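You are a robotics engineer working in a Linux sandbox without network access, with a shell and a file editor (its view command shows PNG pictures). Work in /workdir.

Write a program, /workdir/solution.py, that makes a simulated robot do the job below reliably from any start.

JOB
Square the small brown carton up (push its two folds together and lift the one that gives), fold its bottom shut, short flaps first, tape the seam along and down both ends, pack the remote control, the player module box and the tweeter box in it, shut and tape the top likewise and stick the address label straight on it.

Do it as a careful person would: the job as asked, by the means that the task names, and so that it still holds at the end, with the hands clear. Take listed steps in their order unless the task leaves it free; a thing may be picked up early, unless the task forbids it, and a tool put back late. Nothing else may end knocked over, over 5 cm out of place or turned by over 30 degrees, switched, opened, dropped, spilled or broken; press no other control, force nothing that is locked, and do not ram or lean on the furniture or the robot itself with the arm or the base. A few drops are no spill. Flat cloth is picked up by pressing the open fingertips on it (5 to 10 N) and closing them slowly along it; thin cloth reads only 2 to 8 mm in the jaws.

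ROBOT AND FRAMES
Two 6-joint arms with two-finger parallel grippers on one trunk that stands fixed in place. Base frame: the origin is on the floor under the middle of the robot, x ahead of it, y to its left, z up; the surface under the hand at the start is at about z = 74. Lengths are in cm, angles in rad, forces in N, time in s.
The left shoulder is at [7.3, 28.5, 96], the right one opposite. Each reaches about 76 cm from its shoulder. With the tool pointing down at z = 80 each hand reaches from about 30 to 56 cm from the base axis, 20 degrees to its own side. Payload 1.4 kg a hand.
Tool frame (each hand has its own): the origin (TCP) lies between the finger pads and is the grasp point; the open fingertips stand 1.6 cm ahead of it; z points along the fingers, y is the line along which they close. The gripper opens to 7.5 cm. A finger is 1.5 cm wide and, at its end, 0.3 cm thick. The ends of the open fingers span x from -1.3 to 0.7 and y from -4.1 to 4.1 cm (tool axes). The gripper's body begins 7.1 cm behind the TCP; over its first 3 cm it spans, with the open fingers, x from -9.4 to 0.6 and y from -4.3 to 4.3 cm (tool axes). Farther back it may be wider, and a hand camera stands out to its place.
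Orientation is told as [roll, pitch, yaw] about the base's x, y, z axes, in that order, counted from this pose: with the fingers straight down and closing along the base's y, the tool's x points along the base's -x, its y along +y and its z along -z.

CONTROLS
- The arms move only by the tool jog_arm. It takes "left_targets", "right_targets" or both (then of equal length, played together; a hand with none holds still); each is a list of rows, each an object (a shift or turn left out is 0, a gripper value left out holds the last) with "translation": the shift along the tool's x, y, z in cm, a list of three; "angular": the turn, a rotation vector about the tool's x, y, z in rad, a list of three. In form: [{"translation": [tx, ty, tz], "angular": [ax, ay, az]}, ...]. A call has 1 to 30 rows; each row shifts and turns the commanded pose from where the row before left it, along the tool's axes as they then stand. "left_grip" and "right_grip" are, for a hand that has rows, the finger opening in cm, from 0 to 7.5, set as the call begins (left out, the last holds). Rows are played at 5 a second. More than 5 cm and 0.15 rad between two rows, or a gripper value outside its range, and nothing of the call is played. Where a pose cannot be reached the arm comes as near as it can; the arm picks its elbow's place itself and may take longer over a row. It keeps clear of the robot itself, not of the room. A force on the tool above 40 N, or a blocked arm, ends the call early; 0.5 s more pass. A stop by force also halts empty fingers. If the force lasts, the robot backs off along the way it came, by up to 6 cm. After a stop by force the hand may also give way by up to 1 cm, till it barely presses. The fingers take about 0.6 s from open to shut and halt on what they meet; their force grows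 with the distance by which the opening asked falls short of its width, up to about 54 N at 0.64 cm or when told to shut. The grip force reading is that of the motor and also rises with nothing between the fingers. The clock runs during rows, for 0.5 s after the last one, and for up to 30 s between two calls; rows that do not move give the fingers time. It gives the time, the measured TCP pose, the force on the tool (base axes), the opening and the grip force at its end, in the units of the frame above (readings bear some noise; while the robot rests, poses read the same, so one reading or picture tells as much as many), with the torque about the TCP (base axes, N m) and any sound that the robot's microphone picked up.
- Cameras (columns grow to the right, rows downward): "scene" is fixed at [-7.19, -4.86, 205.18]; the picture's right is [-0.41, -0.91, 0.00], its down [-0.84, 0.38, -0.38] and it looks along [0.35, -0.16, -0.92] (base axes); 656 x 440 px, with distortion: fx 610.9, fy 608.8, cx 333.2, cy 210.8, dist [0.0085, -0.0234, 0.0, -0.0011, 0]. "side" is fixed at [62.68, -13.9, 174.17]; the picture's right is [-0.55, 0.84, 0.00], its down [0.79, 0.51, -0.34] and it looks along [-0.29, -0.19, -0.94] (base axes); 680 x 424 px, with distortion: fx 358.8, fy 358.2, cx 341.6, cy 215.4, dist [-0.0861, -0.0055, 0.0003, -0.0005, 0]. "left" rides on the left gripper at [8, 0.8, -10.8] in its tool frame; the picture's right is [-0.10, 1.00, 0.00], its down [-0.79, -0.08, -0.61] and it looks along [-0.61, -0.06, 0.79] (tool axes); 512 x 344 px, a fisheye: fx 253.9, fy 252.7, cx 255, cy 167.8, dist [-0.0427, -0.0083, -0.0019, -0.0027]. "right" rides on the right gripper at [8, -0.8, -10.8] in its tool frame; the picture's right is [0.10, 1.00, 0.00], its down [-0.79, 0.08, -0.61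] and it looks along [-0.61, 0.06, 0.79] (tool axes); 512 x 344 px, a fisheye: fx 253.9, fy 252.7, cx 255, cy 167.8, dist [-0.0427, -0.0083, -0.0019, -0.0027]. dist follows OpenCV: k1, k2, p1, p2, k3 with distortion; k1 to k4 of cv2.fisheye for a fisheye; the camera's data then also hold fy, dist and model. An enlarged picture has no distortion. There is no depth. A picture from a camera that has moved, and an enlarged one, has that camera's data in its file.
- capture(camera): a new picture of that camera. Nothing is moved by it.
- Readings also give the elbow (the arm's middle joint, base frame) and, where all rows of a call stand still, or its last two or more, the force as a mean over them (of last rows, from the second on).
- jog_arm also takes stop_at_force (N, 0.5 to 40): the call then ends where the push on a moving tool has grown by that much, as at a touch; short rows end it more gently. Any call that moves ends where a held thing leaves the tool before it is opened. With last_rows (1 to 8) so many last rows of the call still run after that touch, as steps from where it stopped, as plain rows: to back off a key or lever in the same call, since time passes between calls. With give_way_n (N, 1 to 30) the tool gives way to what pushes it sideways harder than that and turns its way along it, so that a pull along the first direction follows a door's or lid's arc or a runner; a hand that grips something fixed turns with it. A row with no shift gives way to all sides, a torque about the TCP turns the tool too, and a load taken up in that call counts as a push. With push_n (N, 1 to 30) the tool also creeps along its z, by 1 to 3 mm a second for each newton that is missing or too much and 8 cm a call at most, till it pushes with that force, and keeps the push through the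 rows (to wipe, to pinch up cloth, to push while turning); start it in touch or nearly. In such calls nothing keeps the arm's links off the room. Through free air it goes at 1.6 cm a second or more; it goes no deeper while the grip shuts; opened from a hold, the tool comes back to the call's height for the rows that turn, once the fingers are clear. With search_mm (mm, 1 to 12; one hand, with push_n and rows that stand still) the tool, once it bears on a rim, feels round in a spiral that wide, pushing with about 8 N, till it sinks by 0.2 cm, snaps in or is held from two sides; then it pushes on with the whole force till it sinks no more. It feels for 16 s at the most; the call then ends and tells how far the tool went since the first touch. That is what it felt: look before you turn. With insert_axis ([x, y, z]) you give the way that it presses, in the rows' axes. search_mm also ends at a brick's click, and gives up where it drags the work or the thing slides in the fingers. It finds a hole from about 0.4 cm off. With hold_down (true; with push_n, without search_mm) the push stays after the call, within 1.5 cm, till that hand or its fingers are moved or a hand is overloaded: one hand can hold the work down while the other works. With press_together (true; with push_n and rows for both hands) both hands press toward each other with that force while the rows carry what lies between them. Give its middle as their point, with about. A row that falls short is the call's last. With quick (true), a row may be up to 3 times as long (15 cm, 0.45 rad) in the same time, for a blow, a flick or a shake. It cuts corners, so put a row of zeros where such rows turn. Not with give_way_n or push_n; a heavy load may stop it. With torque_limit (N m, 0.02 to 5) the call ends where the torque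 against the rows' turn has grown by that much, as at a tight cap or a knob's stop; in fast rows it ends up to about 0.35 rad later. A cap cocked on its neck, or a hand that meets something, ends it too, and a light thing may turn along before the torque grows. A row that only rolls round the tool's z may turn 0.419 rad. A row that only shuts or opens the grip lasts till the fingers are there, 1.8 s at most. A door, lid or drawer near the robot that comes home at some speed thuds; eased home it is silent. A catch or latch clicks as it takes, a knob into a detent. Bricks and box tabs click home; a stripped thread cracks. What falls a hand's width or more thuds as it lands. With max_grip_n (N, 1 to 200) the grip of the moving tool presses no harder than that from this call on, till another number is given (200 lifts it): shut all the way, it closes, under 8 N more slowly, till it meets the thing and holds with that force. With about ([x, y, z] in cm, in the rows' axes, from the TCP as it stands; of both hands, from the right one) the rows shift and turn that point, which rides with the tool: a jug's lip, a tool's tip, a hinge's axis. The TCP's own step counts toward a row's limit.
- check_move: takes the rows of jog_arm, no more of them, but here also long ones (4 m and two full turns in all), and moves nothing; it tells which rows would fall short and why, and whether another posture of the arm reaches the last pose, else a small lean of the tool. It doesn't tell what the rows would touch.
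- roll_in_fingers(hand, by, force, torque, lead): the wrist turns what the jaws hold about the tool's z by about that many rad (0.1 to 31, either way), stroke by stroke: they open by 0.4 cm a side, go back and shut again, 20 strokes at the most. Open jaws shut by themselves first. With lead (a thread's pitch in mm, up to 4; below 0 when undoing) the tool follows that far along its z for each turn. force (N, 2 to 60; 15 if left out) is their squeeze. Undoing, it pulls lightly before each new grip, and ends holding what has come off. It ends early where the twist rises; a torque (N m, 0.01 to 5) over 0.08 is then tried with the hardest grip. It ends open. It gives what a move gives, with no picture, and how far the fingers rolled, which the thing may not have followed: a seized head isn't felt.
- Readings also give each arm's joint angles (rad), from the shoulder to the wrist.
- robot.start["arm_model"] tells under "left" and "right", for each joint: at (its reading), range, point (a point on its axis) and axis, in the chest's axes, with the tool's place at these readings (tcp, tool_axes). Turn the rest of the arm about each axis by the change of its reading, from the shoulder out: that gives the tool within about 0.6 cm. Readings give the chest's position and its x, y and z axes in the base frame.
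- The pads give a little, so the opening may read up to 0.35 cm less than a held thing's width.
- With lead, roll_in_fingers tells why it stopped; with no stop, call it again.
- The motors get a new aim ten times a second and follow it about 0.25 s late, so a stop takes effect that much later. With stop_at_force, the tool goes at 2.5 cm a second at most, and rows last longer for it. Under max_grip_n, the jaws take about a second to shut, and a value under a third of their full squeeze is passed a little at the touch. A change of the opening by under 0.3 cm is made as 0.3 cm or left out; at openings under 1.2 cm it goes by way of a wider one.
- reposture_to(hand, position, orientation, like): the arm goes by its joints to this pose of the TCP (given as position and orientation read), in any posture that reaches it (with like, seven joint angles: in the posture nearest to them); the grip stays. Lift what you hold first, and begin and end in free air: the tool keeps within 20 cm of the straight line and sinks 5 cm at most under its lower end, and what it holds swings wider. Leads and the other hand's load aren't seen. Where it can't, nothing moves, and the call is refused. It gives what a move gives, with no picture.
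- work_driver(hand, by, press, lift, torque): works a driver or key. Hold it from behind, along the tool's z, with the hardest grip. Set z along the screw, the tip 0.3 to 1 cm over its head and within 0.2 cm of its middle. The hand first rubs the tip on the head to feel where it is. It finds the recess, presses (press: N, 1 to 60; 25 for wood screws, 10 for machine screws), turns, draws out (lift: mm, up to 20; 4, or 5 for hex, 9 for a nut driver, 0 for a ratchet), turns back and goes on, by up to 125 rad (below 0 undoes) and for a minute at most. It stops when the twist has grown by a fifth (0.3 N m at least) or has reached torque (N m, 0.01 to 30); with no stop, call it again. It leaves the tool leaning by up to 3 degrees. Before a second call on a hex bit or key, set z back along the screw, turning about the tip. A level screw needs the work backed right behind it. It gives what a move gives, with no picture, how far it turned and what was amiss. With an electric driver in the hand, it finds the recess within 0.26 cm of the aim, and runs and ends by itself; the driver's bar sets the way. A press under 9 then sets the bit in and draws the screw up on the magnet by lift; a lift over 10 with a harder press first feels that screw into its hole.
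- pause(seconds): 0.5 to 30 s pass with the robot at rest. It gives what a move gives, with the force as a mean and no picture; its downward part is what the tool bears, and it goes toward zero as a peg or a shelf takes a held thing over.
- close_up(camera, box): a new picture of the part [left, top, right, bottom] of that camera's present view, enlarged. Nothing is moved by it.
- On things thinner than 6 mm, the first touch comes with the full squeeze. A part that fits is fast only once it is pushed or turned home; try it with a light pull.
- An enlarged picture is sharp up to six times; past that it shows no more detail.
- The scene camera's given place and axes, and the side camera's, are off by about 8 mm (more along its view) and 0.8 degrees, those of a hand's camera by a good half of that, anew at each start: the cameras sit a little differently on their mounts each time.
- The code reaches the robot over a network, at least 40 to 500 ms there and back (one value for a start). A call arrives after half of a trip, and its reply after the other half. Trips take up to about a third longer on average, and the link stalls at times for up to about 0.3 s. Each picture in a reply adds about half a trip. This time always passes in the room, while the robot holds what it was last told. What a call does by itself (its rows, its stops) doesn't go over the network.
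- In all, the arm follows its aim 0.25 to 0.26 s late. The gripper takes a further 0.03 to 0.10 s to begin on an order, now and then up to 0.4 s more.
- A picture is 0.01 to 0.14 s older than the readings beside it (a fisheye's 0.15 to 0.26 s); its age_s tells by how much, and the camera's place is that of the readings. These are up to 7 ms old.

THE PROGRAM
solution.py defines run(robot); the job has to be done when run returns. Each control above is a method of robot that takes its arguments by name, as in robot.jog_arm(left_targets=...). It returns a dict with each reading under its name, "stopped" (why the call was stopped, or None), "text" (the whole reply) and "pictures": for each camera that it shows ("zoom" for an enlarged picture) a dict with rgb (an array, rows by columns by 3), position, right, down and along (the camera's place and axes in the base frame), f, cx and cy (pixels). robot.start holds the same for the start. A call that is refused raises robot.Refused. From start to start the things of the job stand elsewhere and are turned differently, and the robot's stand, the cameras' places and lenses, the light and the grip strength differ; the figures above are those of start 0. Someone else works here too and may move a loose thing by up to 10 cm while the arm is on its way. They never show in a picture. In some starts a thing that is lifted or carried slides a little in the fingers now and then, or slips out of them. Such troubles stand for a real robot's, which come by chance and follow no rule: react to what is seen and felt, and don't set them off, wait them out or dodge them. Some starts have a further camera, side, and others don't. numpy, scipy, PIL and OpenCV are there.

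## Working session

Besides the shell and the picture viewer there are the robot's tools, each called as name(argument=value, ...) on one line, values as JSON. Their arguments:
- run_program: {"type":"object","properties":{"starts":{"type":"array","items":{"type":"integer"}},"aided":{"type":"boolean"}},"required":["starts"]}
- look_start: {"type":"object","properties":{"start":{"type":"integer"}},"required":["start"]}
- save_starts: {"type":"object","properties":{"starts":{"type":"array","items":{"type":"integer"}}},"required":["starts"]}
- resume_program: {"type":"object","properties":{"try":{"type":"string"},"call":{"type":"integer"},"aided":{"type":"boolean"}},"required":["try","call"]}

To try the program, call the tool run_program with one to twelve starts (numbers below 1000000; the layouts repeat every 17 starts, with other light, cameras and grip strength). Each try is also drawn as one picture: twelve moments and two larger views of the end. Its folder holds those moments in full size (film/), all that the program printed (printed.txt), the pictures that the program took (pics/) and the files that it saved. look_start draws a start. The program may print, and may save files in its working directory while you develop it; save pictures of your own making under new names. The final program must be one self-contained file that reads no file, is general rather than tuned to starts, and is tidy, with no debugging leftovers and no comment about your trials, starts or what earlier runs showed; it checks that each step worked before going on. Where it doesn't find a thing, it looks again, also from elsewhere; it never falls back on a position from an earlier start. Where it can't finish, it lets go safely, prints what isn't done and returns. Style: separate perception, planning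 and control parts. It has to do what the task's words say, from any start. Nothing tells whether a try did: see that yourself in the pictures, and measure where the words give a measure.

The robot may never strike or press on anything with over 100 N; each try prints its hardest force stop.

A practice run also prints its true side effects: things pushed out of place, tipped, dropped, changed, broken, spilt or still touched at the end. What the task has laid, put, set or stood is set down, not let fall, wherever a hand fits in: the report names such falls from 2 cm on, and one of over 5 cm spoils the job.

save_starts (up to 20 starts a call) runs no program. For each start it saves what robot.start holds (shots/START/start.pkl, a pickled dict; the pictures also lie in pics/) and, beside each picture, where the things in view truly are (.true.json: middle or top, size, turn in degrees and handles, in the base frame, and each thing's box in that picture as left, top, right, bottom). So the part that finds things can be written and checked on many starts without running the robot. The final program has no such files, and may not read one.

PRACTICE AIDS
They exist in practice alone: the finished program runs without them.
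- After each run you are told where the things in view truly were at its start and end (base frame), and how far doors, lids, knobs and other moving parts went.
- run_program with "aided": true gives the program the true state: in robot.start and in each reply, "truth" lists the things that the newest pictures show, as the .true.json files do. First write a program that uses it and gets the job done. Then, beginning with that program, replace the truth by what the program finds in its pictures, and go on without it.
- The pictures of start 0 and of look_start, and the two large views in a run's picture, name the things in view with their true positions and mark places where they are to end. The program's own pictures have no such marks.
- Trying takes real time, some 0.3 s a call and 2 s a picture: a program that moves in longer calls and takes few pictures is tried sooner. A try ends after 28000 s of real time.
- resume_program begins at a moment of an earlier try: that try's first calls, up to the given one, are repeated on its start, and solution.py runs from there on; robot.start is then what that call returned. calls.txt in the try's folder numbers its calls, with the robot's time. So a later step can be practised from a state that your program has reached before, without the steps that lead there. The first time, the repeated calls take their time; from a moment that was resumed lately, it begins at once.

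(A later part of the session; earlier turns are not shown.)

```bash
cd /workdir && cat src/c1_pictures.py src/c2_search.py src/c3_fit.py src/c4_eyes.py
```

```text
# =============================================================================
# Perception: cameras and their calibration
# =============================================================================

class Calibration:
    """What has been learnt of the errors of the joint readings and of the cameras' places.

    An arm's own errors are followed by the shift and turn of its camera; a fixed camera has only those.
    """
    ARM_DOUBT = [.007, .006, .007, .07, .04, .045, .4, .3, .3, .25, .004, .004, .32, .32, .32, .006, .006, .006]
    CAMERA_DOUBT = [.8, .8, 1.1, .012, .012, .012]
    DOUBT = np.array(2 * ARM_DOUBT + 2 * CAMERA_DOUBT)
    PART = {LEFT: slice(0, 18), RIGHT: slice(18, 36), 'scene': slice(36, 42), 'side': slice(42, 48)}
    LENS = vec(8, 0, -10.8)

    def __init__(self, errors=None):
        self.errors = np.zeros(len(self.DOUBT)) if errors is None else errors
        self.certainty = np.diag(self.DOUBT ** -2)
        self.table_colours = {}

    def arm(self, hand):
        return Arm(hand, self.errors[self.PART[hand]])

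    def camera_pose(self, picture):
        errors = self.errors[self.PART[picture.camera]]
        if picture.camera not in HANDS:
            return at(origin(picture.given)) @ twist(errors) @ attitude(picture.given)
        tool = self.arm(picture.camera).pose(picture.joints[picture.camera])
        return tool @ at(self.LENS) @ twist(errors[-6:]) @ at(-self.LENS) @ picture.given


def read_pose(readings, hand):
    pose = at(readings[hand + '_position'])
    pose[:3, :3] = Rotation.from_euler('xyz', readings[hand + '_orientation']).as_matrix()
    return pose @ posture()


def read_joints(readings, hand):
    return solve_joints(hand, read_pose(readings, hand))[0]


def log_colours(rgb):
    """The warmth, yellowness and lightness of each pixel, as logarithms."""
    red, green, blue = cv2.split(np.log(cv2.GaussianBlur(np.float32(rgb), (0, 0), .8) + 4))
    return cv2.merge([red - blue, green - .7 * blue - .3 * red, (red + green + blue) / 3])


def table_colour(colours):
    """The table is the commonest brown, or the paler of two, since card is a step warmer and yellower."""
    counts = np.histogram2d(*colours[::3, :2].T, (span(.2, .8, .01), span(0, .25, .01)))[0]
    counts = ndimage.gaussian_filter(counts, (2.5, 1))
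    warmth, yellowness = peak(counts[:-10, :-6] + .9 * counts[10:, 6:])
    alike = np.all(np.abs(colours[:, :2] - [.205 + warmth / 100, .005 + yellowness / 100]) < [.06, .025], 1)
    return np.median(colours[alike], 0) if alike.any() else np.float32([.43, .09, 4.6])


def peak(values):
    return np.unravel_index(np.argmax(values), values.shape)


# The least and the greatest warmth, yellowness and lightness, counted from the table's.
COLOURS = {'table': ((-.14, -.045, -1), (.1, .03, .7)),
           'card': ((-.03, .03, -1.3), (.26, .13, .8)),
           'brown': ((-.14, -.045, -1.3), (.26, .13, .8)),
           'tape': ((.24, .04, -1.3), (1.5, .5, 1)),
           'white': ((-.52, -.15, .3), (-.22, -.02, 2)),
           'dark': ((-.7, -.2, -2), (-.28, -.04, .1)),
           'grey': ((-.58, -.18, -1), (-.25, -.04, .45)),
           'green': ((-.9, .08, -1.5), (-.15, .9, .8)),
           'blue': ((-2.5, -.7, -1.5), (-.85, -.15, .5)),
           'red': ((.03, -.7, -1.2), (1.8, -.14, .8))}


def likeness(colours, kind):
    """From 0 to 1: how well colours fit a kind."""
    low, high = np.float32(COLOURS[kind])
    return np.clip((np.minimum(colours - low, high - colours) / np.float32([.08, .03, .2])).min(-1) + .5, 0, 1)


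class Picture:
    """A picture with its camera, and with the state that the arms were in."""

    def __init__(self, camera, data, readings, calibration, loads=None):
        self.camera = camera
        self.rgb = data['rgb']
        self.focal = np.array([data['f'], data.get('fy', data['f'])])
        self.centre = np.array([data['cx'], data['cy']])
        self.fisheye = data.get('model') == 'fisheye'
        self.distortion = np.array(data.get('dist', np.zeros(5)))
        self.joints = {hand: read_joints(readings, hand) for hand in HANDS}
        self.openings = {hand: readings[hand + '_grip_width'] for hand in HANDS}
        self.loads = dict(loads or {})
        self.given = at(data['position'])
        self.given[:3, :3] = Rotation.from_matrix(np.transpose([data['right'], data['down'], data['along']])).as_matrix()
        if camera in HANDS:
            self.given = inverse(read_pose(readings, camera)) @ self.given
        self.valid = self._lit_area()
        self.place(calibration)
        self.colours = log_colours(self.rgb)
        if camera not in calibration.table_colours:
            calibration.table_colours[camera] = table_colour(self.colours[self.valid > 0])
        self.colours -= calibration.table_colours[camera]

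    def place(self, calibration, shake=np.zeros(6)):
        self.pose = calibration.camera_pose(self) @ twist(shake)
        balls = np.concatenate([calibration.arm(hand).balls(self.joints[hand], self.openings[hand], self.loads.get(hand))
                                + [0, 0, 0, .3 if hand == self.camera else .9] for hand in HANDS])
        self.balls = balls[norm(balls[:, :3] - origin(self.pose)) > balls[:, 3] + 2]

    def _lit_area(self):
        """The pixels that are not in the black rim of a fisheye."""
        valid = np.zeros(self.rgb.shape[:2], np.uint8)
        lit = cv2.blur(self.rgb.max(2), (5, 5)) > (16 if self.fisheye else -1)
        if lit.any():
            cv2.fillConvexPoly(valid, cv2.convexHull(cv2.findNonZero(lit.astype(np.uint8))), 1)
        return cv2.erode(valid, np.ones((11, 11)), borderValue=0)

    def project(self, points):
        x, y, z = np.moveaxis((points - origin(self.pose)) @ self.pose[:3, :3], -1, 0)
        k = self.distortion
        if self.fisheye:
            radius = np.sqrt(x * x + y * y) + 1e-9
            angle = np.arctan2(radius, z)
            square = np.minimum(angle * angle, 2)
            scale = angle * (1 + square * (k[0] + square * (k[1] + square * (k[2] + square * k[3])))) / radius
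            plane = x * scale, y * scale
        else:
            x, y = x / np.maximum(z, 1e-3), y / np.maximum(z, 1e-3)
            square = np.minimum(x * x + y * y, 2.5)
            scale = 1 + square * (k[0] + square * (k[1] + square * k[4])) + np.clip(2 * (k[2] * y + k[3] * x), -.1, .1)
            plane = x * scale + k[3] * square, y * scale + k[2] * square
        return np.stack(plane, -1) * self.focal + self.centre

    def shows(self, points, obstacles=Boxes()):
        """Which points are in the picture and not hidden by the robot or the obstacles."""
        shown = pick(self.valid, self.project(points)) > 0
        eye, points = origin(self.pose), points[shown]
        centres, radii = np.float32(self.balls[:, :3] - eye), np.float32(self.balls[:, 3])
        along = np.float32(unit(points - eye)) @ centres.T
        behind_arm = (along > np.sqrt(norm(centres) ** 2 - radii ** 2)) & (along < np.float32(norm(points - eye))[:, None])
        shown[shown] = ~behind_arm.any(1) & ~(obstacles + TRUNK).hide(eye, points)
        return shown


def pick(image, pixels):
    """The nearest pixels' values; outside the image, those of its border."""
    columns = np.clip(pixels[..., 0] + .5, 0, image.shape[1] - 1).astype(np.int32)
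    return image[np.clip(pixels[..., 1] + .5, 0, image.shape[0] - 1).astype(np.int32), columns]


# =============================================================================
# Perception: searching the table for things by their colours and shapes
# =============================================================================

MAP_X, MAP_Y = span(-20, 100, 1), span(-100, 60, 1)
MAP = vec(MAP_X[:, None], MAP_Y, TABLE_Z)


class Overview:
    """Pictures merged into maps of 1 cm cells, as seen from straight above."""

    def __init__(self, pictures, obstacles=Boxes()):
        self.pictures, self.obstacles = pictures, obstacles
        self.layers = {}

    def layer(self, height):
        """Each picture's colours at a height above the table, and where it shows any."""
        if height not in self.layers:
            points = MAP + height * Z
            self.layers[height] = (np.array([pick(p.colours, p.project(points)) for p in self.pictures]),
                                   np.array([p.shows(points, self.obstacles) for p in self.pictures]))
        return self.layers[height]

    def evidence(self, kind, height):
        """From -1 to 1: whether this colour is seen at this height; 0 where nothing is seen."""
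        colours, shown = self.layer(height)
        return np.float32(((2 * likeness(colours, kind) - 1) * shown).sum(0) / (shown.sum(0) + .2))

    def match(self, pattern, yaws, allowed=True):
        """Where a pattern fits best, as x, y and yaw, and how well, from -1 to 1.

        A pattern is a list of patches: colour, height, points in the plane, weight.
        """
        maps = [self.evidence(kind, height) for kind, height, _, _ in pattern]
        reach = int(max(norm(points).max() for _, _, points, _ in pattern)) + 1
        scores = np.zeros((len(yaws),) + MAP.shape[:2], np.float32)
        for score, yaw in zip(scores, yaws):
            for evidence, (_, _, points, weight) in zip(maps, pattern):
                kernel = np.zeros((2 * reach + 1,) * 2, np.float32)
                cells = np.rint(rotate(turn(Z, yaw), points)).astype(int) + reach
                np.add.at(kernel, (cells[:, 0], cells[:, 1]), weight / len(points))
                score += cv2.filter2D(evidence, -1, kernel, borderType=cv2.BORDER_CONSTANT)
        scores = np.where(allowed, scores / sum(abs(patch[3]) for patch in pattern), -1)
        turned, row, column = peak(scores)
        return np.array([MAP_X[row], MAP_Y[column], yaws[turned]]), scores.max()

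    def table(self):
        """The table's near left corner, with x along its near edge, and its depth."""
        colours, shown = self.layer(0)
        brown = ndimage.binary_opening(((likeness(colours, 'brown') > .5) & shown).any(0), np.ones((3, 3)))
        votes = np.where(brown, 1., -.8 * shown.any(0)).ravel()
        best = -np.inf, None, None
        for yaw in np.radians(span(-165, -60, 1.5)):
            along, deep = np.rint(rotate(turn(Z, -yaw), MAP)).reshape(-1, 3).T[:2].astype(int) + 150
            cells = np.bincount(along * 300 + deep, votes, 300 * 300).reshape(300, 300)
            sums = cells[::-1].cumsum(0)[::-1].cumsum(1)
            gains = sums - np.minimum.accumulate(sums, 1)
            left, back = peak(gains)
            if gains.max() > best[0]:
                front = np.argmin(sums[left, :back + 1])
                best = gains.max(), on_table(0, 0, yaw) @ shift(left - 150.5, front - 149.5), back - front
        return best[1:]


def patch(length, width, middle=vec()):
    """Points that fill a rectangle."""
    return vec(*grid(span(.25, length - .25, .5) - length / 2, span(.25, width - .25, .5) - width / 2)) + middle


def rim(length, width, middle=vec(), breadth=2.):
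    """Points that surround a rectangle."""
    points = patch(length + 2 * breadth, width + 2 * breadth)
    return points[np.any(np.abs(points[:, :2]) > [length / 2 + .3, width / 2 + .3], 1)] + middle


def ring(inner, outer, middle):
    points = patch(2 * outer, 2 * outer)
    return points[(norm(points) > inner) & (norm(points) < outer)] + middle * [1, 1, 0]


def goods_pattern(name):
    (length, width, height), colour = GOODS[name]
    return [(colour, round(height), patch(length, width), 1), (colour, round(height), rim(length, width), -1)]


FLAT_PATTERN = [('card', 1, patch(34, 23.6), 1), ('card', 1, rim(34, 23.6, breadth=3), -.7)]
GUN_PATTERN = [('red', 5, ring(0, HUB_RADIUS, HUB), 1), ('red', 5, ring(4.3, 6.5, HUB), -.5),
               ('red', 4, patch(13, HANDLE_WIDTH, vec(-8.7, HANDLE_Y)), 1),
               ('red', 4, rim(11, 4, vec(-10.5, HANDLE_Y)), -.5)]
LABEL_PATTERN = [('white', LABEL_Z, patch(*LABEL[:2]), 1), ('white', LABEL_Z, rim(*LABEL[:2]), -.5),
                 ('dark', LABEL_Z, np.concatenate([patch(10, 2, vec(3.5, 4.5)), patch(10, 2, vec(3.5, -4.5)),
                                                   patch(3, 7, vec(7))]), 1)]
LEAFLET_PATTERN = ([('white', z, patch(42, 1, vec(0, z * np.tan(LEAFLET_LEAN))), .5) for z in (1, 12, 24)]
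                   + [('white', z, np.concatenate([patch(3, 1, vec(x, z * np.tan(LEAFLET_LEAN))) for x in (-23, 23)]), -.1)
                      for z in (1, 12, 24)]
                   + [('brown', 0, patch(42, 2, vec(0, -2)), .4)])


# =============================================================================
# Perception: fitting the outline of a thing to pictures
# =============================================================================

ERRORS = len(Calibration.DOUBT)
HAND_SHAKE, FIXED_SHAKE = np.array([.12] * 3 + [.004] * 3), np.array([.08] * 3 + [.0003] * 3)
EDGE_NOISE = 2.5
COLOUR_STEP = np.float32([.12, .03, .16])


@dataclass
class Model:
    """A thing's boxes as a function of some values, and its colour."""
    boxes: callable
    colour: str
    inner_edges: float = 0.


@dataclass
class Estimate:
    """The calibration's errors followed by a thing's values, with their joint certainty.

    The support is the share of the outline in view that was found in the pictures.
    """
    mean: np.ndarray
    certainty: np.ndarray
    support: float = 0.
    edges: int = 0

    @staticmethod
    def guess(calibration, values, doubt):
        return Estimate(np.r_[calibration.errors, values],
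                        block_diag(calibration.certainty, np.diag(np.asarray(doubt, float) ** -2)))

    @property
    def values(self):
        return self.mean[ERRORS:]

    @property
    def doubt(self):
        return np.sqrt(np.diag(np.linalg.inv(self.certainty)))[ERRORS:]


def leading(certainty, count):
    """The certainty of the first values alone."""
    return np.linalg.inv(np.linalg.inv(certainty)[:count, :count])


def contours(boxes, eye):
    """Points on the edges that bound the boxes as seen from the eye: their box, their place in it, the way out."""
    found = []
    for number, (size, seen_from) in enumerate(zip(boxes.sizes, apply(inverse(boxes.poses), eye))):
        for axis in np.flatnonzero(size > 1.5):
            along, one, two = np.roll(np.eye(3), -axis, 0)
            count = int(size[axis] ** .8 * 1.4)
            for faces in product((one, -one), (two, -two)):
                corner = sum(faces) * size / 2
                if ((seen_from - corner) @ faces[0] > 0) != ((seen_from - corner) @ faces[1] > 0):
                    out = (seen_from - corner) @ one * two - (seen_from - corner) @ two * one
                    found += [(number, corner + along * size[axis] * ((step + .5) / count - .5), out * (out @ sum(faces)), along)
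                              for step in range(count)]
    numbers, places, outward, along = map(np.array, zip(*found))
    return numbers, places, rotate(boxes.poses[numbers], unit(outward)), rotate(boxes.poses[numbers], along)


class Outline:
    """Points of a thing's outline in a picture, each with the likeliest edges on a line across it."""

    def __init__(self, picture, model, boxes, obstacles):
        self.picture, self.colour = picture, model.colour
        eye = origin(picture.pose)
        numbers, places, outward, along = contours(boxes, eye)
        points = apply(boxes.poses[numbers], places)
        outer = ~boxes.hide(eye, eye + 3 * (points + .04 * outward - eye)) & ~boxes.hide(eye, eye + 3 * (points + .7 * outward - eye))
        weights = np.where(outer, 1., model.inner_edges)
        used = (weights > 0) & picture.shows(points + .04 * outward + .05 * unit(eye - points), obstacles + boxes)
        self.numbers, self.places, self.outer, self.weights = numbers[used], places[used], outer[used], weights[used]
        self.pixels = picture.project(points[used])
        self.normals = unit(picture.project((points + .1 * along)[used]) - self.pixels)[:, ::-1] * [1, -1]
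        self.normals *= np.sign((self.normals * (picture.project((points + .1 * outward)[used]) - self.pixels)).sum(1))[:, None]

    def offsets(self, cameras, poses):
        """How far out, in pixels, the points come to lie for other poses of the camera or of the boxes."""
        points = apply((self.picture.pose @ inverse(cameras))[..., None, :, :], apply(poses[..., self.numbers, :, :], self.places))
        return ((self.picture.project(points) - self.pixels) * self.normals).sum(-1)

    def edges(self, reach):
        """The offsets and the strengths of the three best edges within reach of each point."""
        lines = self.pixels[:, None] + np.arange(-reach - 4, reach + 5)[:, None] * self.normals[:, None]
        aside = self.normals[:, None, ::-1] * [2, -2]
        colours = sum(cv2.remap(self.picture.colours, np.float32(lines + side * aside), None, cv2.INTER_LINEAR)
                      for side in (-1, 0, 1)) / 3
        step = norm((colours[:, 2:-4] - colours[:, 4:-2]) / COLOUR_STEP)
        before, step, after = step[:, :-2], step[:, 1:-1], step[:, 2:]
        alike = likeness((colours[:, :-2] + colours[:, 1:-1] + colours[:, 2:]) / 3, self.colour)
        strengths = (alike[:, :-6] * (1 - np.where(self.outer, .85, 0)[:, None] * alike[:, 6:]) * step ** 2 / (step ** 2 + .3)
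                     * (step > np.maximum(before, after)) * pick(self.picture.valid, lines[:, 4:-4]))
        offsets = np.arange(-reach, reach + 1) + np.clip((after - before) / (4 * step - 2 * before - 2 * after + 1e-9), -.5, .5)
        best = np.argsort(-strengths, 1)[:, :3]
        return np.take_along_axis(offsets, best, 1), np.take_along_axis(strengths, best, 1) * self.weights[:, None]


def align(slopes, offsets, strengths, centre, certainty, blur):
    """The change of the unknowns that best lays the points on their edges, its certainty, and each point's support."""
    def nearest(changes, width, some=slice(None)):
        misses = offsets[some] - (changes @ slopes[some].T)[..., None]
        supports = strengths[some] * np.exp(-np.float32(misses / width) ** 2 / 2)
        best = supports.argmax(-1)[..., None]
        return np.take_along_axis(misses, best, -1)[..., 0], np.take_along_axis(supports, best, -1)[..., 0]

    def merit(changes, width, skip=1):
        strain = ((changes - centre) @ certainty * (changes - centre)).sum(1)
        return nearest(changes, width, slice(None, None, skip))[1].sum(1) * skip - .5 * strain

    changes = np.zeros((1, len(centre)))
    if blur > 3:
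        spread = np.linalg.cholesky(np.linalg.inv(certainty))
        _, effects, ways = np.linalg.svd(slopes @ spread, full_matrices=False)
        ways = ways[effects > effects[0] / 7] @ spread.T
        trials = centre + 1.2 * np.random.default_rng(0).normal(size=(1500, len(ways))) @ ways
        changes = np.vstack([changes, trials[np.argsort(-merit(trials, blur, len(slopes) // 200 + 1))[:10]]])
    for width in np.geomspace(blur, 1.5, 7):
        misses, supports = nearest(changes, width)
        weighted = np.swapaxes(slopes * supports[..., None], 1, 2) / EDGE_NOISE ** 2
        gained = certainty + weighted @ slopes
        pull = weighted @ misses[..., None] + ((centre - changes) @ certainty)[..., None]
        changes = changes + np.linalg.solve(gained, pull)[..., 0]
    best = np.argmax(merit(changes, 2.))
    return changes[best], gained[best], nearest(changes[best], 2.)[1]


def fit(model, pictures, prior, obstacles=Boxes(), start=None):
    """Improve an estimate by pictures. Without a start that is close already, search as far as its doubt goes."""
    known = len(prior.mean)
    shakes = np.concatenate([HAND_SHAKE if picture.camera in HANDS else FIXED_SHAKE for picture in pictures])
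    centre, certainty = np.r_[prior.mean, 0 * shakes], block_diag(prior.certainty, np.diag(shakes ** -2))
    unknowns = np.r_[prior.mean if start is None else start, 0 * shakes]
    for sweep in range(3):
        values, nudge = unknowns[ERRORS:known], 1e-4
        boxes = model.boxes(*values)
        nudged = np.array([model.boxes(*other).poses for other in values + nudge * np.eye(len(values))])
        found, blur = [], 2.5
        for number, picture in enumerate(pictures):
            shake = known + 6 * number + np.arange(6)
            picture.place(Calibration(unknowns[:ERRORS]), unknowns[shake])
            outline = Outline(picture, model, boxes, obstacles)
            if len(outline.pixels) < 5:
                continue
            columns = np.r_[Calibration.PART[picture.camera], shake]
            cameras = np.array([Calibration(other[:ERRORS]).camera_pose(picture) @ twist(other[shake])
                                for other in unknowns + nudge * np.eye(len(unknowns))[columns]])
            slopes = np.zeros((len(outline.pixels), len(unknowns)))
            slopes[:, columns] = outline.offsets(cameras, boxes.poses).T / nudge
            slopes[:, ERRORS:known] = outline.offsets(picture.pose, nudged).T / nudge
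            reach = 7
            if sweep == 0 and start is None:
                doubt = np.sqrt((slopes @ np.linalg.inv(certainty) * slopes).sum(1).mean())
                reach, blur = int(np.clip(3.5 * doubt, 7, 70)), max(blur, min(doubt / 3, 6))
            found.append((slopes, *outline.edges(reach), outline.outer))
        if not found:
            return replace(prior, support=0., edges=0)
        slopes, offsets, strengths, outer = map(np.concatenate, zip(*found))
        change, gained, supports = align(slopes, offsets, strengths, centre - unknowns, certainty, blur)
        unknowns = unknowns + change
    return Estimate(unknowns[:known], leading(gained, known), supports[outer].sum() / (outer.sum() + 3), outer.sum())


def carton_model(carton, *free):
    """The carton with its place, its yaw and some more values free: its shear, or flaps by their numbers."""
    def varied(x, y, yaw, *more):
        changed = dict(zip(free, more))
        return replace(carton, x=x, y=y, yaw=yaw, shear=changed.pop('shear', carton.shear)).folded(changed)
    return varied


def find_mount(calibration, pictures):
    """Learn how a hand's camera sits from where its pictures show the tips of the open fingers."""
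    picture, hand = pictures[0], pictures[0].camera
    tips = vec(.68, [-3.9, 3.9], 1.6)

    def expected(errors):
        trial = Calibration(errors)
        tool = trial.arm(hand).pose(picture.joints[hand])
        return picture.project(apply(picture.pose @ inverse(trial.camera_pose(picture)) @ tool, tips))

    red = cv2.GaussianBlur(np.percentile([picture.rgb[..., 0] for picture in pictures], 70, axis=0), (0, 0), .7)
    pixels, seen = expected(calibration.errors), []
    for column, row in pixels.astype(int):
        window = red[row - 25:row + 45, column - 30:column + 30]
        parts = ndimage.label(window < (np.percentile(window[-10:], 20) + np.median(window[:30])) / 2)[0]
        rows, columns = np.nonzero(parts == np.argmax(np.bincount(parts[-1], minlength=2)[1:]) + 1)
        if len(rows) < 100 or rows[0] == 0:
            return
        seen.append([column - 30 + columns[rows < rows[0] + 2].mean(), row - 25.5 + rows[0]])
    slopes = np.array([(expected(errors) - pixels).ravel() for errors in calibration.errors + 1e-4 * np.eye(ERRORS)]) / 1e-4
    calibration.certainty = calibration.certainty + slopes @ slopes.T
    calibration.errors = calibration.errors + np.linalg.solve(calibration.certainty, slopes @ (seen - pixels).ravel())


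# =============================================================================
# Perception: taking pictures, and what is known of the room
# =============================================================================

class Eyes:
    def __init__(self, robot, arms, calibration):
        self.robot, self.arms, self.calibration = robot, arms, calibration
        self.first = {camera: self._picture(camera, data) for camera, data in robot.start['pictures'].items()}
        self.fixed = [camera for camera in self.first if camera not in HANDS]

    def take(self, *cameras):
        time.sleep(.25)
        return [self._picture(camera, self.robot.capture(camera=camera)['pictures'][camera]) for camera in cameras]

    def zoom(self, camera, point, radius):
        """An enlarged picture of what a fixed camera sees around a point."""
        whole = self.first[camera]
        half = radius * whole.focal / norm(point - origin(whole.pose))
        box = np.clip(whole.project(point) + [-half, half], 0, whole.valid.shape[::-1]).astype(int)
        if np.min(box[1] - box[0]) < 20:
            return []
        return [self._picture(camera, self.robot.close_up(camera=camera, box=box.ravel().tolist())['pictures']['zoom'])]

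    def _picture(self, camera, data):
        loads = {hand: self.arms.load_balls(hand) for hand in HANDS}
        return Picture(camera, data, self.arms.readings, self.calibration, loads)


class World:
    """Where the things are. A thing in a hand has no place here."""

    def __init__(self):
        self.table = self.depth = self.carton = None
        self.places = {}

    def walls(self):
        return Boxes(self.table @ at([[-10, 0, 50], [0, self.depth + 10, 50]]), [[20, 400, 200], [400, 20, 200]])

    def inset(self, points):
        """How far points are from the table's edges, negative beyond them."""
        along, deep, _ = np.moveaxis(apply(inverse(self.table), points), -1, 0)
        return np.minimum(along, np.minimum(deep, self.depth - deep))

    def obstacles(self, *without):
        boxes = self.walls()
        if self.carton and 'carton' not in without:
            boxes += self.carton.boxes()
        for name, place in self.places.items():
            if name not in without:
                boxes += bulk(name, place)
        return boxes
```

```bash
cd /workdir && cat src/d_planning.py src/e_control.py src/f_work.py src/g_survey.py
```

```text
# =============================================================================
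# Planning: hand postures, and clear ways between them
# =============================================================================

AMPLE = 3.
# The nearer a part of the finger is to its tip, the closer it may come to things.
FINGER_SLACK = np.repeat([9, 3, 1.7, 1.7, .7, .7, .5, .3], 2)
NO_SLACK = np.zeros(0)
JOINT_LEVERS = np.array([40., 40, 35, 30, 30, 25])


class Trouble(Exception):
    """Something cannot be done, or did not go as planned."""


@dataclass
class Ways:
    """Alternative ways for a hand to do something, each a series of tool poses."""
    poses: np.ndarray
    opening: float = 0.
    liking: np.ndarray = 0.
    load: np.ndarray = None
    slack: np.ndarray = field(default_factory=lambda: FINGER_SLACK)

    def __post_init__(self):
        if isinstance(self.poses, list):
            self.poses = np.stack(np.broadcast_arrays(*self.poses), -3)
        self.poses = self.poses.reshape((-1,) + self.poses.shape[-3:])
        self.liking = np.broadcast_to(self.liking, len(self.poses))


def clearances(balls, obstacles, others=None, slack=NO_SLACK):
    """How far each ball of an arm stays from the table, the robot, the obstacles and other balls."""
    gaps = (obstacles + TRUNK + TABLE).gap(balls[..., :3]) - balls[..., 3]
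    if others is not None:
        gaps = np.minimum(gaps, ball_gaps(balls, others))
    gaps[..., :len(slack)] += slack
    gaps[..., UPPER_ARM] += [0, 3, 9]
    loose = np.r_[:HAND_BALLS, UPPER_ARM.stop:balls.shape[-2]]
    gaps[..., loose] = np.minimum(gaps[..., loose], ball_gaps(balls[..., loose, :], balls[..., UPPER_ARM, :]) + 1)
    return gaps


def rate(arm, ways, obstacles, others):
    """The ways within reach, best first: their numbers, their least room and the arm's balls."""
    joints, room = arm.solve(ways.poses)
    room = np.minimum(room.min(1), AMPLE)
    numbers = np.argsort(-worth(room) - ways.liking)[:300]
    balls = arm.balls(joints[numbers], ways.opening, ways.load)
    room = np.minimum(room[numbers], clearances(balls, obstacles, others, ways.slack).min((1, 2)))
    order = np.argsort(-worth(room) - ways.liking[numbers])[:30]
    return numbers[order], room[order], balls[order]


def worth(room):
    """Room is worth the more the scarcer it is."""
    return room + 4 * np.minimum(room, .7)


def choose(calibration, ways, obstacles, others=None):
    """The number of the best way for each hand, and the least room that these leave."""
    rated = {hand: rate(calibration.arm(hand), options, obstacles, others) for hand, options in ways.items()}
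    if len(rated) == 1:
        (hand, (numbers, room, _)), = rated.items()
        return {hand: numbers[0]}, room[0]
    (left, left_room, left_balls), (right, right_room, right_balls) = rated[LEFT], rated[RIGHT]
    gaps = ball_gaps(left_balls[:, None], right_balls[None])
    gaps[..., :len(FINGER_SLACK)] += np.minimum(FINGER_SLACK, 1.5)
    room = np.minimum(np.minimum(left_room[:, None], right_room), gaps.min((2, 3)) - .5)
    i, j = peak(worth(room) + ways[LEFT].liking[left, None] + ways[RIGHT].liking[right])
    return {LEFT: left[i], RIGHT: right[j]}, room[i, j]


def stride(first, last):
    """About how far an arm's parts move between two sets of joint angles."""
    return norm((last - first) * JOINT_LEVERS)


def detours(arm, first, last):
    """Joint angles to pass through where the straight way is blocked."""
    ends = arm.pose(np.array([first, last]))
    up, back = grid([0, 4, 9, 15, 22], [0, 5, 10])
    raised, room = arm.solve((shift(z=up) @ ends[:, None] @ shift(z=-back)).reshape(-1, 4, 4))
    chance = np.random.default_rng(0)
    between = first + chance.random((110, 1)) * (last - first)
    between += [0, -.25, -.1, 0, 0, 0] + chance.normal(size=(110, 6)) * np.linspace(.15, .7, 110)[:, None]
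    return np.clip(np.concatenate([raised[room > -7], between]), JOINT_LOW + .08, JOINT_HIGH - .08)


def route(arm, first, last, opening, load, obstacles, others):
    """The corners of a clear way from one set of joint angles to another, or None."""
    def gaps(joints):
        return clearances(arm.balls(joints, opening, load), obstacles, others)

    def clear(joints, margin):
        eased = end_gaps + (.1 * stride(ends, joints[:, None]) - .5)[..., None]
        return np.all(gaps(joints) > np.minimum(eased.min(1), margin), 1)

    def passable(a, b, margin):
        return clear(np.linspace(a, b, int(stride(a, b) / 2) + 3), margin).all()

    ends = np.array([first, last])
    end_gaps = gaps(ends)
    if passable(first, last, 2.5):
        return ends
    for margin in (2.5, 1.2):
        nodes = np.concatenate([ends, detours(arm, first, last)])
        nodes = nodes[clear(nodes, margin)]
        costs = stride(nodes[:, None], nodes) + 6
        proven = set()
        for _ in range(400):
            before = dijkstra(costs, indices=1, return_predecessors=True)[1]
            if before[0] < 0:
                break
            way = [0]
            while way[-1] != 1:
                way.append(before[way[-1]])
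            for a, b in set(zip(way, way[1:])) - proven:
                if not passable(nodes[a], nodes[b], margin):
                    costs[a, b] = costs[b, a] = 0
                    break
                proven.add((a, b))
            else:
                return nodes[way]
    return None


GAZE = unit(vec(-.41, 0, .91))


def viewing(target, ranges, slopes, bearings, rolls):
    """Tool poses that hold the hand's camera on a target, from all these places."""
    far, slope, bearing, roll = grid(ranges, slopes, bearings, rolls)
    return (at(target) @ posture(bearing, QUARTER - slope) @ shift(z=-far) @ turn(Z, roll)
            @ turn(Y, -np.arcsin(GAZE[0])) @ at(-Calibration.LENS))


def in_step(routes):
    """The routes with corners added, so that all take equally many steps."""
    lengths = {hand: np.r_[0, np.cumsum(stride(way[:-1], way[1:]) + 1e-6)] for hand, way in routes.items()}
    shares = np.unique(np.concatenate([length / length[-1] for length in lengths.values()]))
    return {hand: np.transpose([np.interp(shares * lengths[hand][-1], lengths[hand], angles) for angles in way.T])
            for hand, way in routes.items()}


# =============================================================================
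# Control
# =============================================================================

ROW_SHIFT, ROW_TURN = 4.4, .132
# Friction keeps a joint this far behind its command.
JOINT_LAG = .004


@dataclass
class Aim:
    """A tool pose, and the force and torque that the tool is to exert there."""
    pose: np.ndarray
    wrench: np.ndarray = field(default_factory=lambda: np.zeros(6))


@dataclass
class Load:
    """A thing in a hand: its pose in the tool's frame, and in its own its balls and centre of weight."""
    pose: np.ndarray
    shape: np.ndarray
    weight: float = 0.
    balance: np.ndarray = field(default_factory=vec)

    @property
    def balls(self):
        return place_balls(self.pose, self.shape)


def pushing(pose, force, point=TIP):
    return Aim(pose, wrench_at(pose, point, force))


class Arms:
    """Moves the hands to true poses. The joints are springs, so a force is a command beyond the pose."""

    def __init__(self, robot, calibration):
        self.robot, self.calibration = robot, calibration
        self.readings = robot.start
        self.commands = {hand: read_pose(robot.start, hand) for hand in HANDS}
        self.aims = {hand: Aim(self.commands[hand]) for hand in HANDS}
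        self.lags = {hand: np.zeros(6) for hand in HANDS}
        self.loads = {}
        self.sounds = []

    def joints(self, hand):
        return read_joints(self.readings, hand)

    def pose(self, hand):
        joints, wrench = self.joints(hand), self.aims[hand].wrench + self._weight(hand, self.aims[hand].pose)
        return self.calibration.arm(hand).pose(joints - FLEX * deflection(hand, joints, wrench))

    def opening(self, hand):
        return self.readings[hand + '_grip_width']

    def load_balls(self, hand):
        return self.loads[hand].balls if hand in self.loads else None

    def balls(self, hand):
        return self.calibration.arm(hand).balls(self.joints(hand), self.opening(hand), self.load_balls(hand))

    def force(self, hand, point=TIP):
        """The force that a point of the tool exerts, judged by how far the joints trail their command."""
        read, pose = self.joints(hand), read_pose(self.readings, hand)
        trail = solve_joints(hand, self.commands[hand])[0] - self._resting_command(hand)
        per_newton = deflection(hand, read, wrench_at(pose, point, np.eye(3)))
        weights = np.sqrt(JOINT_STIFFNESS)
        return np.linalg.lstsq((per_newton * weights).T, trail * weights, rcond=None)[0]

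    def move(self, ways, pace=1., grips=None, **options):
        """Take each hand in straight lines through its aims (or bare poses), both hands in step."""
        count = max(len(way) for way in ways.values())
        corners = {}
        for hand, way in ways.items():
            aims = [aim if isinstance(aim, Aim) else Aim(aim) for aim in way]
            corners[hand] = [self.aims[hand]] + aims + aims[-1:] * (count - len(aims))
        poses, wrenches = {hand: [] for hand in ways}, {hand: [] for hand in ways}
        for index in range(count):
            pieces = int(max(self._rows(aims[index].pose, aims[index + 1].pose) for aims in corners.values()) * 1.05) + 1
            shares = np.arange(1, pieces + 1) / pieces
            for hand, aims in corners.items():
                first, last = aims[index:index + 2]
                poses[hand].extend(blend(first.pose, last.pose, shares))
                wrenches[hand].extend(first.wrench + shares[:, None] * (last.wrench - first.wrench))
        self.aims.update({hand: aims[-1] for hand, aims in corners.items()})
        self._play({hand: self._command_joints(hand, np.array(poses[hand]), np.array(wrenches[hand])) for hand in ways},
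                   pace, grips, options)

    def follow(self, routes, pace=1., grips=None):
        """Take the hands through free air by way of these joint angles."""
        poses = {hand: self.calibration.arm(hand).pose(joints) for hand, joints in routes.items()}
        self.aims.update({hand: Aim(way[-1]) for hand, way in poses.items()})
        self._play({hand: self._command_joints(hand, way, np.zeros(6)) for hand, way in poses.items()}, pace, grips, {})
        self.trim(*routes)

    def grip(self, openings, force=200):
        """Set the jaws, and wait until they are there."""
        self.move({hand: [self.aims[hand]] * 3 for hand in openings}, grips=openings, max_grip_n=force)

    def trim(self, *hands):
        """In free air a hand rests close to its command, which keeps the record of that from drifting."""
        for hand in hands:
            resting = tool_pose(hand, self._resting_command(hand))
            apart, turned = distance(self.commands[hand], resting)
            self.commands[hand] = blend(self.commands[hand], resting, .6 if apart < 1 and turned < .05 else 1.)

    def _resting_command(self, hand):
        read = self.joints(hand)
        return read + self.lags[hand] + deflection(hand, read, self._weight(hand, self.aims[hand].pose))

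    @staticmethod
    def _rows(first, last):
        apart, turned = distance(first, last)
        return np.maximum(apart / ROW_SHIFT, turned / ROW_TURN)

    def _weight(self, hand, pose):
        load = self.loads.get(hand)
        return np.zeros(6) if load is None else wrench_at(pose, apply(load.pose, load.balance), load.weight * Z)

    def _command_joints(self, hand, poses, wrenches):
        """Where a joint would pass its limit, the tool gives up its direction and keeps its tip in place."""
        arm, tips = self.calibration.arm(hand), apply(poses, TIP)
        for _ in range(6):
            joints = arm.solve(poses)[0]
            lead = (1 + FLEX) * deflection(hand, joints, wrenches + self._weight(hand, poses))
            commanded = np.clip(joints + lead, JOINT_LOW + [.02, .02, .3, .02, .02, .02], JOINT_HIGH - .02)
            if np.allclose(commanded, joints + lead):
                break
            poses = tip_at(tips, attitude(arm.pose(commanded - lead)))
        last = solve_joints(hand, self.commands[hand])[0] - self.lags[hand]
        for joints, step in zip(commanded, np.diff(commanded, axis=0, prepend=[last])):
            self.lags[hand] = np.clip(self.lags[hand] + step, -JOINT_LAG, JOINT_LAG)
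            joints += self.lags[hand]
        return commanded

    def _play(self, paths, pace, grips, options):
        """Cut ways through commanded joint angles into rows, and play them."""
        paths = {hand: np.vstack([solve_joints(hand, self.commands[hand])[0], path]) for hand, path in paths.items()}
        fine = [tool_pose(hand, np.linspace(path[:-1], path[1:], 9)) for hand, path in paths.items()]
        counts = np.max([8 * self._rows(poses[:-1], poses[1:]).max(0) for poses in fine], 0) // pace + 1
        poses = {hand: tool_pose(hand, np.concatenate([np.linspace(a, b, int(count) + 1)[1:]
                                                       for a, b, count in zip(path, path[1:], counts)]))
                 for hand, path in paths.items()}
        for start in range(0, int(counts.sum()), 30):
            arguments = {hand + '_grip': float(opening) for hand, opening in (grips or {}).items()}
            for hand, way in poses.items():
                way = np.concatenate([[self.commands[hand]], way[start:start + 30]])
                self.commands[hand] = way[-1]
                arguments[hand + '_targets'] = [{'translation': origin(row).tolist(), 'angular': rotation_vector(row).tolist()}
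                                                for row in inverse(way[:-1]) @ way[1:]]
            try:
                self.readings = self.robot.jog_arm(**arguments, **options)
                stopped = self.readings['stopped']
            except self.robot.Refused as refusal:
                stopped = str(refusal)
            self.sounds += [line for line in self.readings['text'].splitlines() if line.startswith('heard')]
            if stopped:
                for hand in poses:
                    self.commands[hand], self.aims[hand] = read_pose(self.readings, hand), Aim(self.pose(hand))
                raise Trouble(f'a move was stopped ({stopped})')


# =============================================================================
# The job: seeing, planning and moving put together
# =============================================================================

class Work:
    def __init__(self, robot):
        self.calibration = Calibration()
        self.arms = Arms(robot, self.calibration)
        self.eyes = Eyes(robot, self.arms, self.calibration)
        self.world = World()

    def choose(self, ways, obstacles, least=-.5, alone=False):
        """The numbers of the best ways. A single hand also keeps clear of the other one, unless that will have left."""
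        others = None if alone or len(ways) == 2 else self.arms.balls(OTHER[next(iter(ways))])
        numbers, room = choose(self.calibration, ways, obstacles, others)
        if room < least:
            raise Trouble('the hands have no room for it')
        return numbers

    def travel(self, goals, grips=None, without=(), pace=1.):
        """Take the hands through free air to poses, together if they can."""
        arms, obstacles = self.arms, self.world.obstacles(*without)
        openings = {hand: max(arms.opening(hand), (grips or {}).get(hand, 0)) for hand in HANDS}

        def balls(hand, joints):
            return self.calibration.arm(hand).balls(joints, openings[hand], arms.load_balls(hand))

        for order in permutations(goals):
            routes = {}
            for hand in order:
                arm, other = self.calibration.arm(hand), OTHER[hand]
                others = balls(other, routes[other][-1] if other in routes else arms.joints(other))
                goal = np.clip(arm.solve(goals[hand])[0], JOINT_LOW, JOINT_HIGH)
                routes[hand] = route(arm, arms.joints(hand), goal, openings[hand], arms.load_balls(hand), obstacles, others)
                if routes[hand] is None:
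                    break
            else:
                break
        else:
            raise Trouble('there is no clear way for the hands')
        together = in_step(routes)
        turns = [{hand: way[1:]} for hand, way in routes.items()]
        if len(routes) == 2:
            swept = [balls(hand, np.linspace(way[:-1], way[1:], 20)) for hand, way in together.items()]
            gaps = ball_gaps(*swept).min(-1)
            if gaps.min() > min(3, gaps[0, 0] - .3, gaps[-1, -1] - .3):
                turns = [{hand: way[1:] for hand, way in together.items()}]
        for ways in turns:
            arms.follow(ways, pace, {hand: opening for hand, opening in (grips or {}).items() if hand in ways})

    def view(self, hand, target, far, liking=None, without=(), alone=False):
        """A pose from which the hand's camera sees a point, by default a near one."""
        bearing = np.arctan2(*(target - SHOULDER[hand])[1::-1])
        poses = viewing(target, far * span(.9, 1.2, .15), span(.6, 1.5, .15), bearing + span(-1.4, 1.4, .35),
                        span(-1, 1, .5))
        joints, room = self.calibration.arm(hand).solve(poses)
        eyes, obstacles = apply(poses, Calibration.LENS), self.world.obstacles('carton', *without)
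        hidden = np.mean([(obstacles + TRUNK).hide(target + aside, eyes) for aside in (5 * X + 4 * Z, -5 * X + 4 * Z, 4 * Z)], 0)
        liked = -stride(joints, self.arms.joints(hand)) / 60 if liking is None else liking(poses, joints)
        ways = Ways([poses], WIDE_OPEN, liked - 6 * hidden, self.arms.load_balls(hand), np.full(HAND_BALLS, -2.))
        return poses[self.choose({hand: ways}, self.world.obstacles(), -2, alone)[hand]]


# =============================================================================
# The job: finding the things and calibrating the arms
# =============================================================================

def find_room(world, pictures):
    """Find the table with the walls along it, and the leaflet that stands on it."""
    world.table, world.depth = Overview(pictures).table()
    deep = apply(inverse(world.table), MAP)[..., 1]
    place, score = Overview(pictures).match(LEAFLET_PATTERN, heading(world.table) + span(-.25, .25, .05),
                                            (deep > 25) & (deep < 56) & (apply(inverse(world.table), MAP)[..., 0] > 20))
    if score > .15:
        world.places['leaflet'] = on_table(*place)
        world.table, world.depth = Overview(pictures, bulk('leaflet', world.places['leaflet'])).table()


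def survey(work):
    world, eyes, arms = work.world, work.eyes, work.arms
    pictures = list(eyes.first.values())
    find_room(world, pictures)
    place, score = Overview(pictures).match(FLAT_PATTERN, heading(world.table) + span(-1.2, 1.2, .05), world.inset(MAP) > 5)
    world.carton = Carton(*place, shear=FLAT)
    target = origin(world.carton.foot)
    seen_from = {hand: [arms.joints(hand)] for hand in HANDS}
    for _ in range(5):
        for hand in HANDS:
            def novelty(poses, joints):
                apart = norm((joints[:, None] - seen_from[hand]) * [1, 1, 1, 1.5, 1.5, .7]).min(1)
                return 2 * np.minimum(apart, 1.5) - stride(joints, arms.joints(hand)) / 100
            work.travel({hand: work.view(hand, target, 32, novelty)})
            seen_from[hand].append(arms.joints(hand))
            pictures += eyes.take(hand)
        pictures += eyes.take(*eyes.fixed)
        for camera in eyes.fixed:
            eyes.zoom(camera, target, 26)
    work.travel({LEFT: work.view(LEFT, apply(world.table, vec(20, 22)), 38, alone=True), RIGHT: work.view(RIGHT, apply(world.table, vec(88, 22)), 38, alone=True)})
    pictures += eyes.take(*HANDS, *eyes.fixed)
    for camera in eyes.fixed:
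        eyes.zoom(camera, target, 26)
    o = Overview(pictures, bulk('leaflet', world.places['leaflet']))
    ok = (world.inset(MAP) > 2) & (apply(inverse(world.table), MAP)[..., 0] < 105)
    for name, pattern, hand in [('tape gun', GUN_PATTERN, RIGHT), ('label', LABEL_PATTERN, LEFT)] + [(g, goods_pattern(g), LEFT) for g in GOODS]:
        place, score = o.match(pattern, span(-np.pi, np.pi, .13), ok & (world.obstacles().gap(MAP + Z) > 1))
        world.places[name] = on_table(*place)
        work.travel({hand: work.view(hand, origin(world.places[name]), 26)})
        eyes.take(hand)


STEPS = [survey]
```

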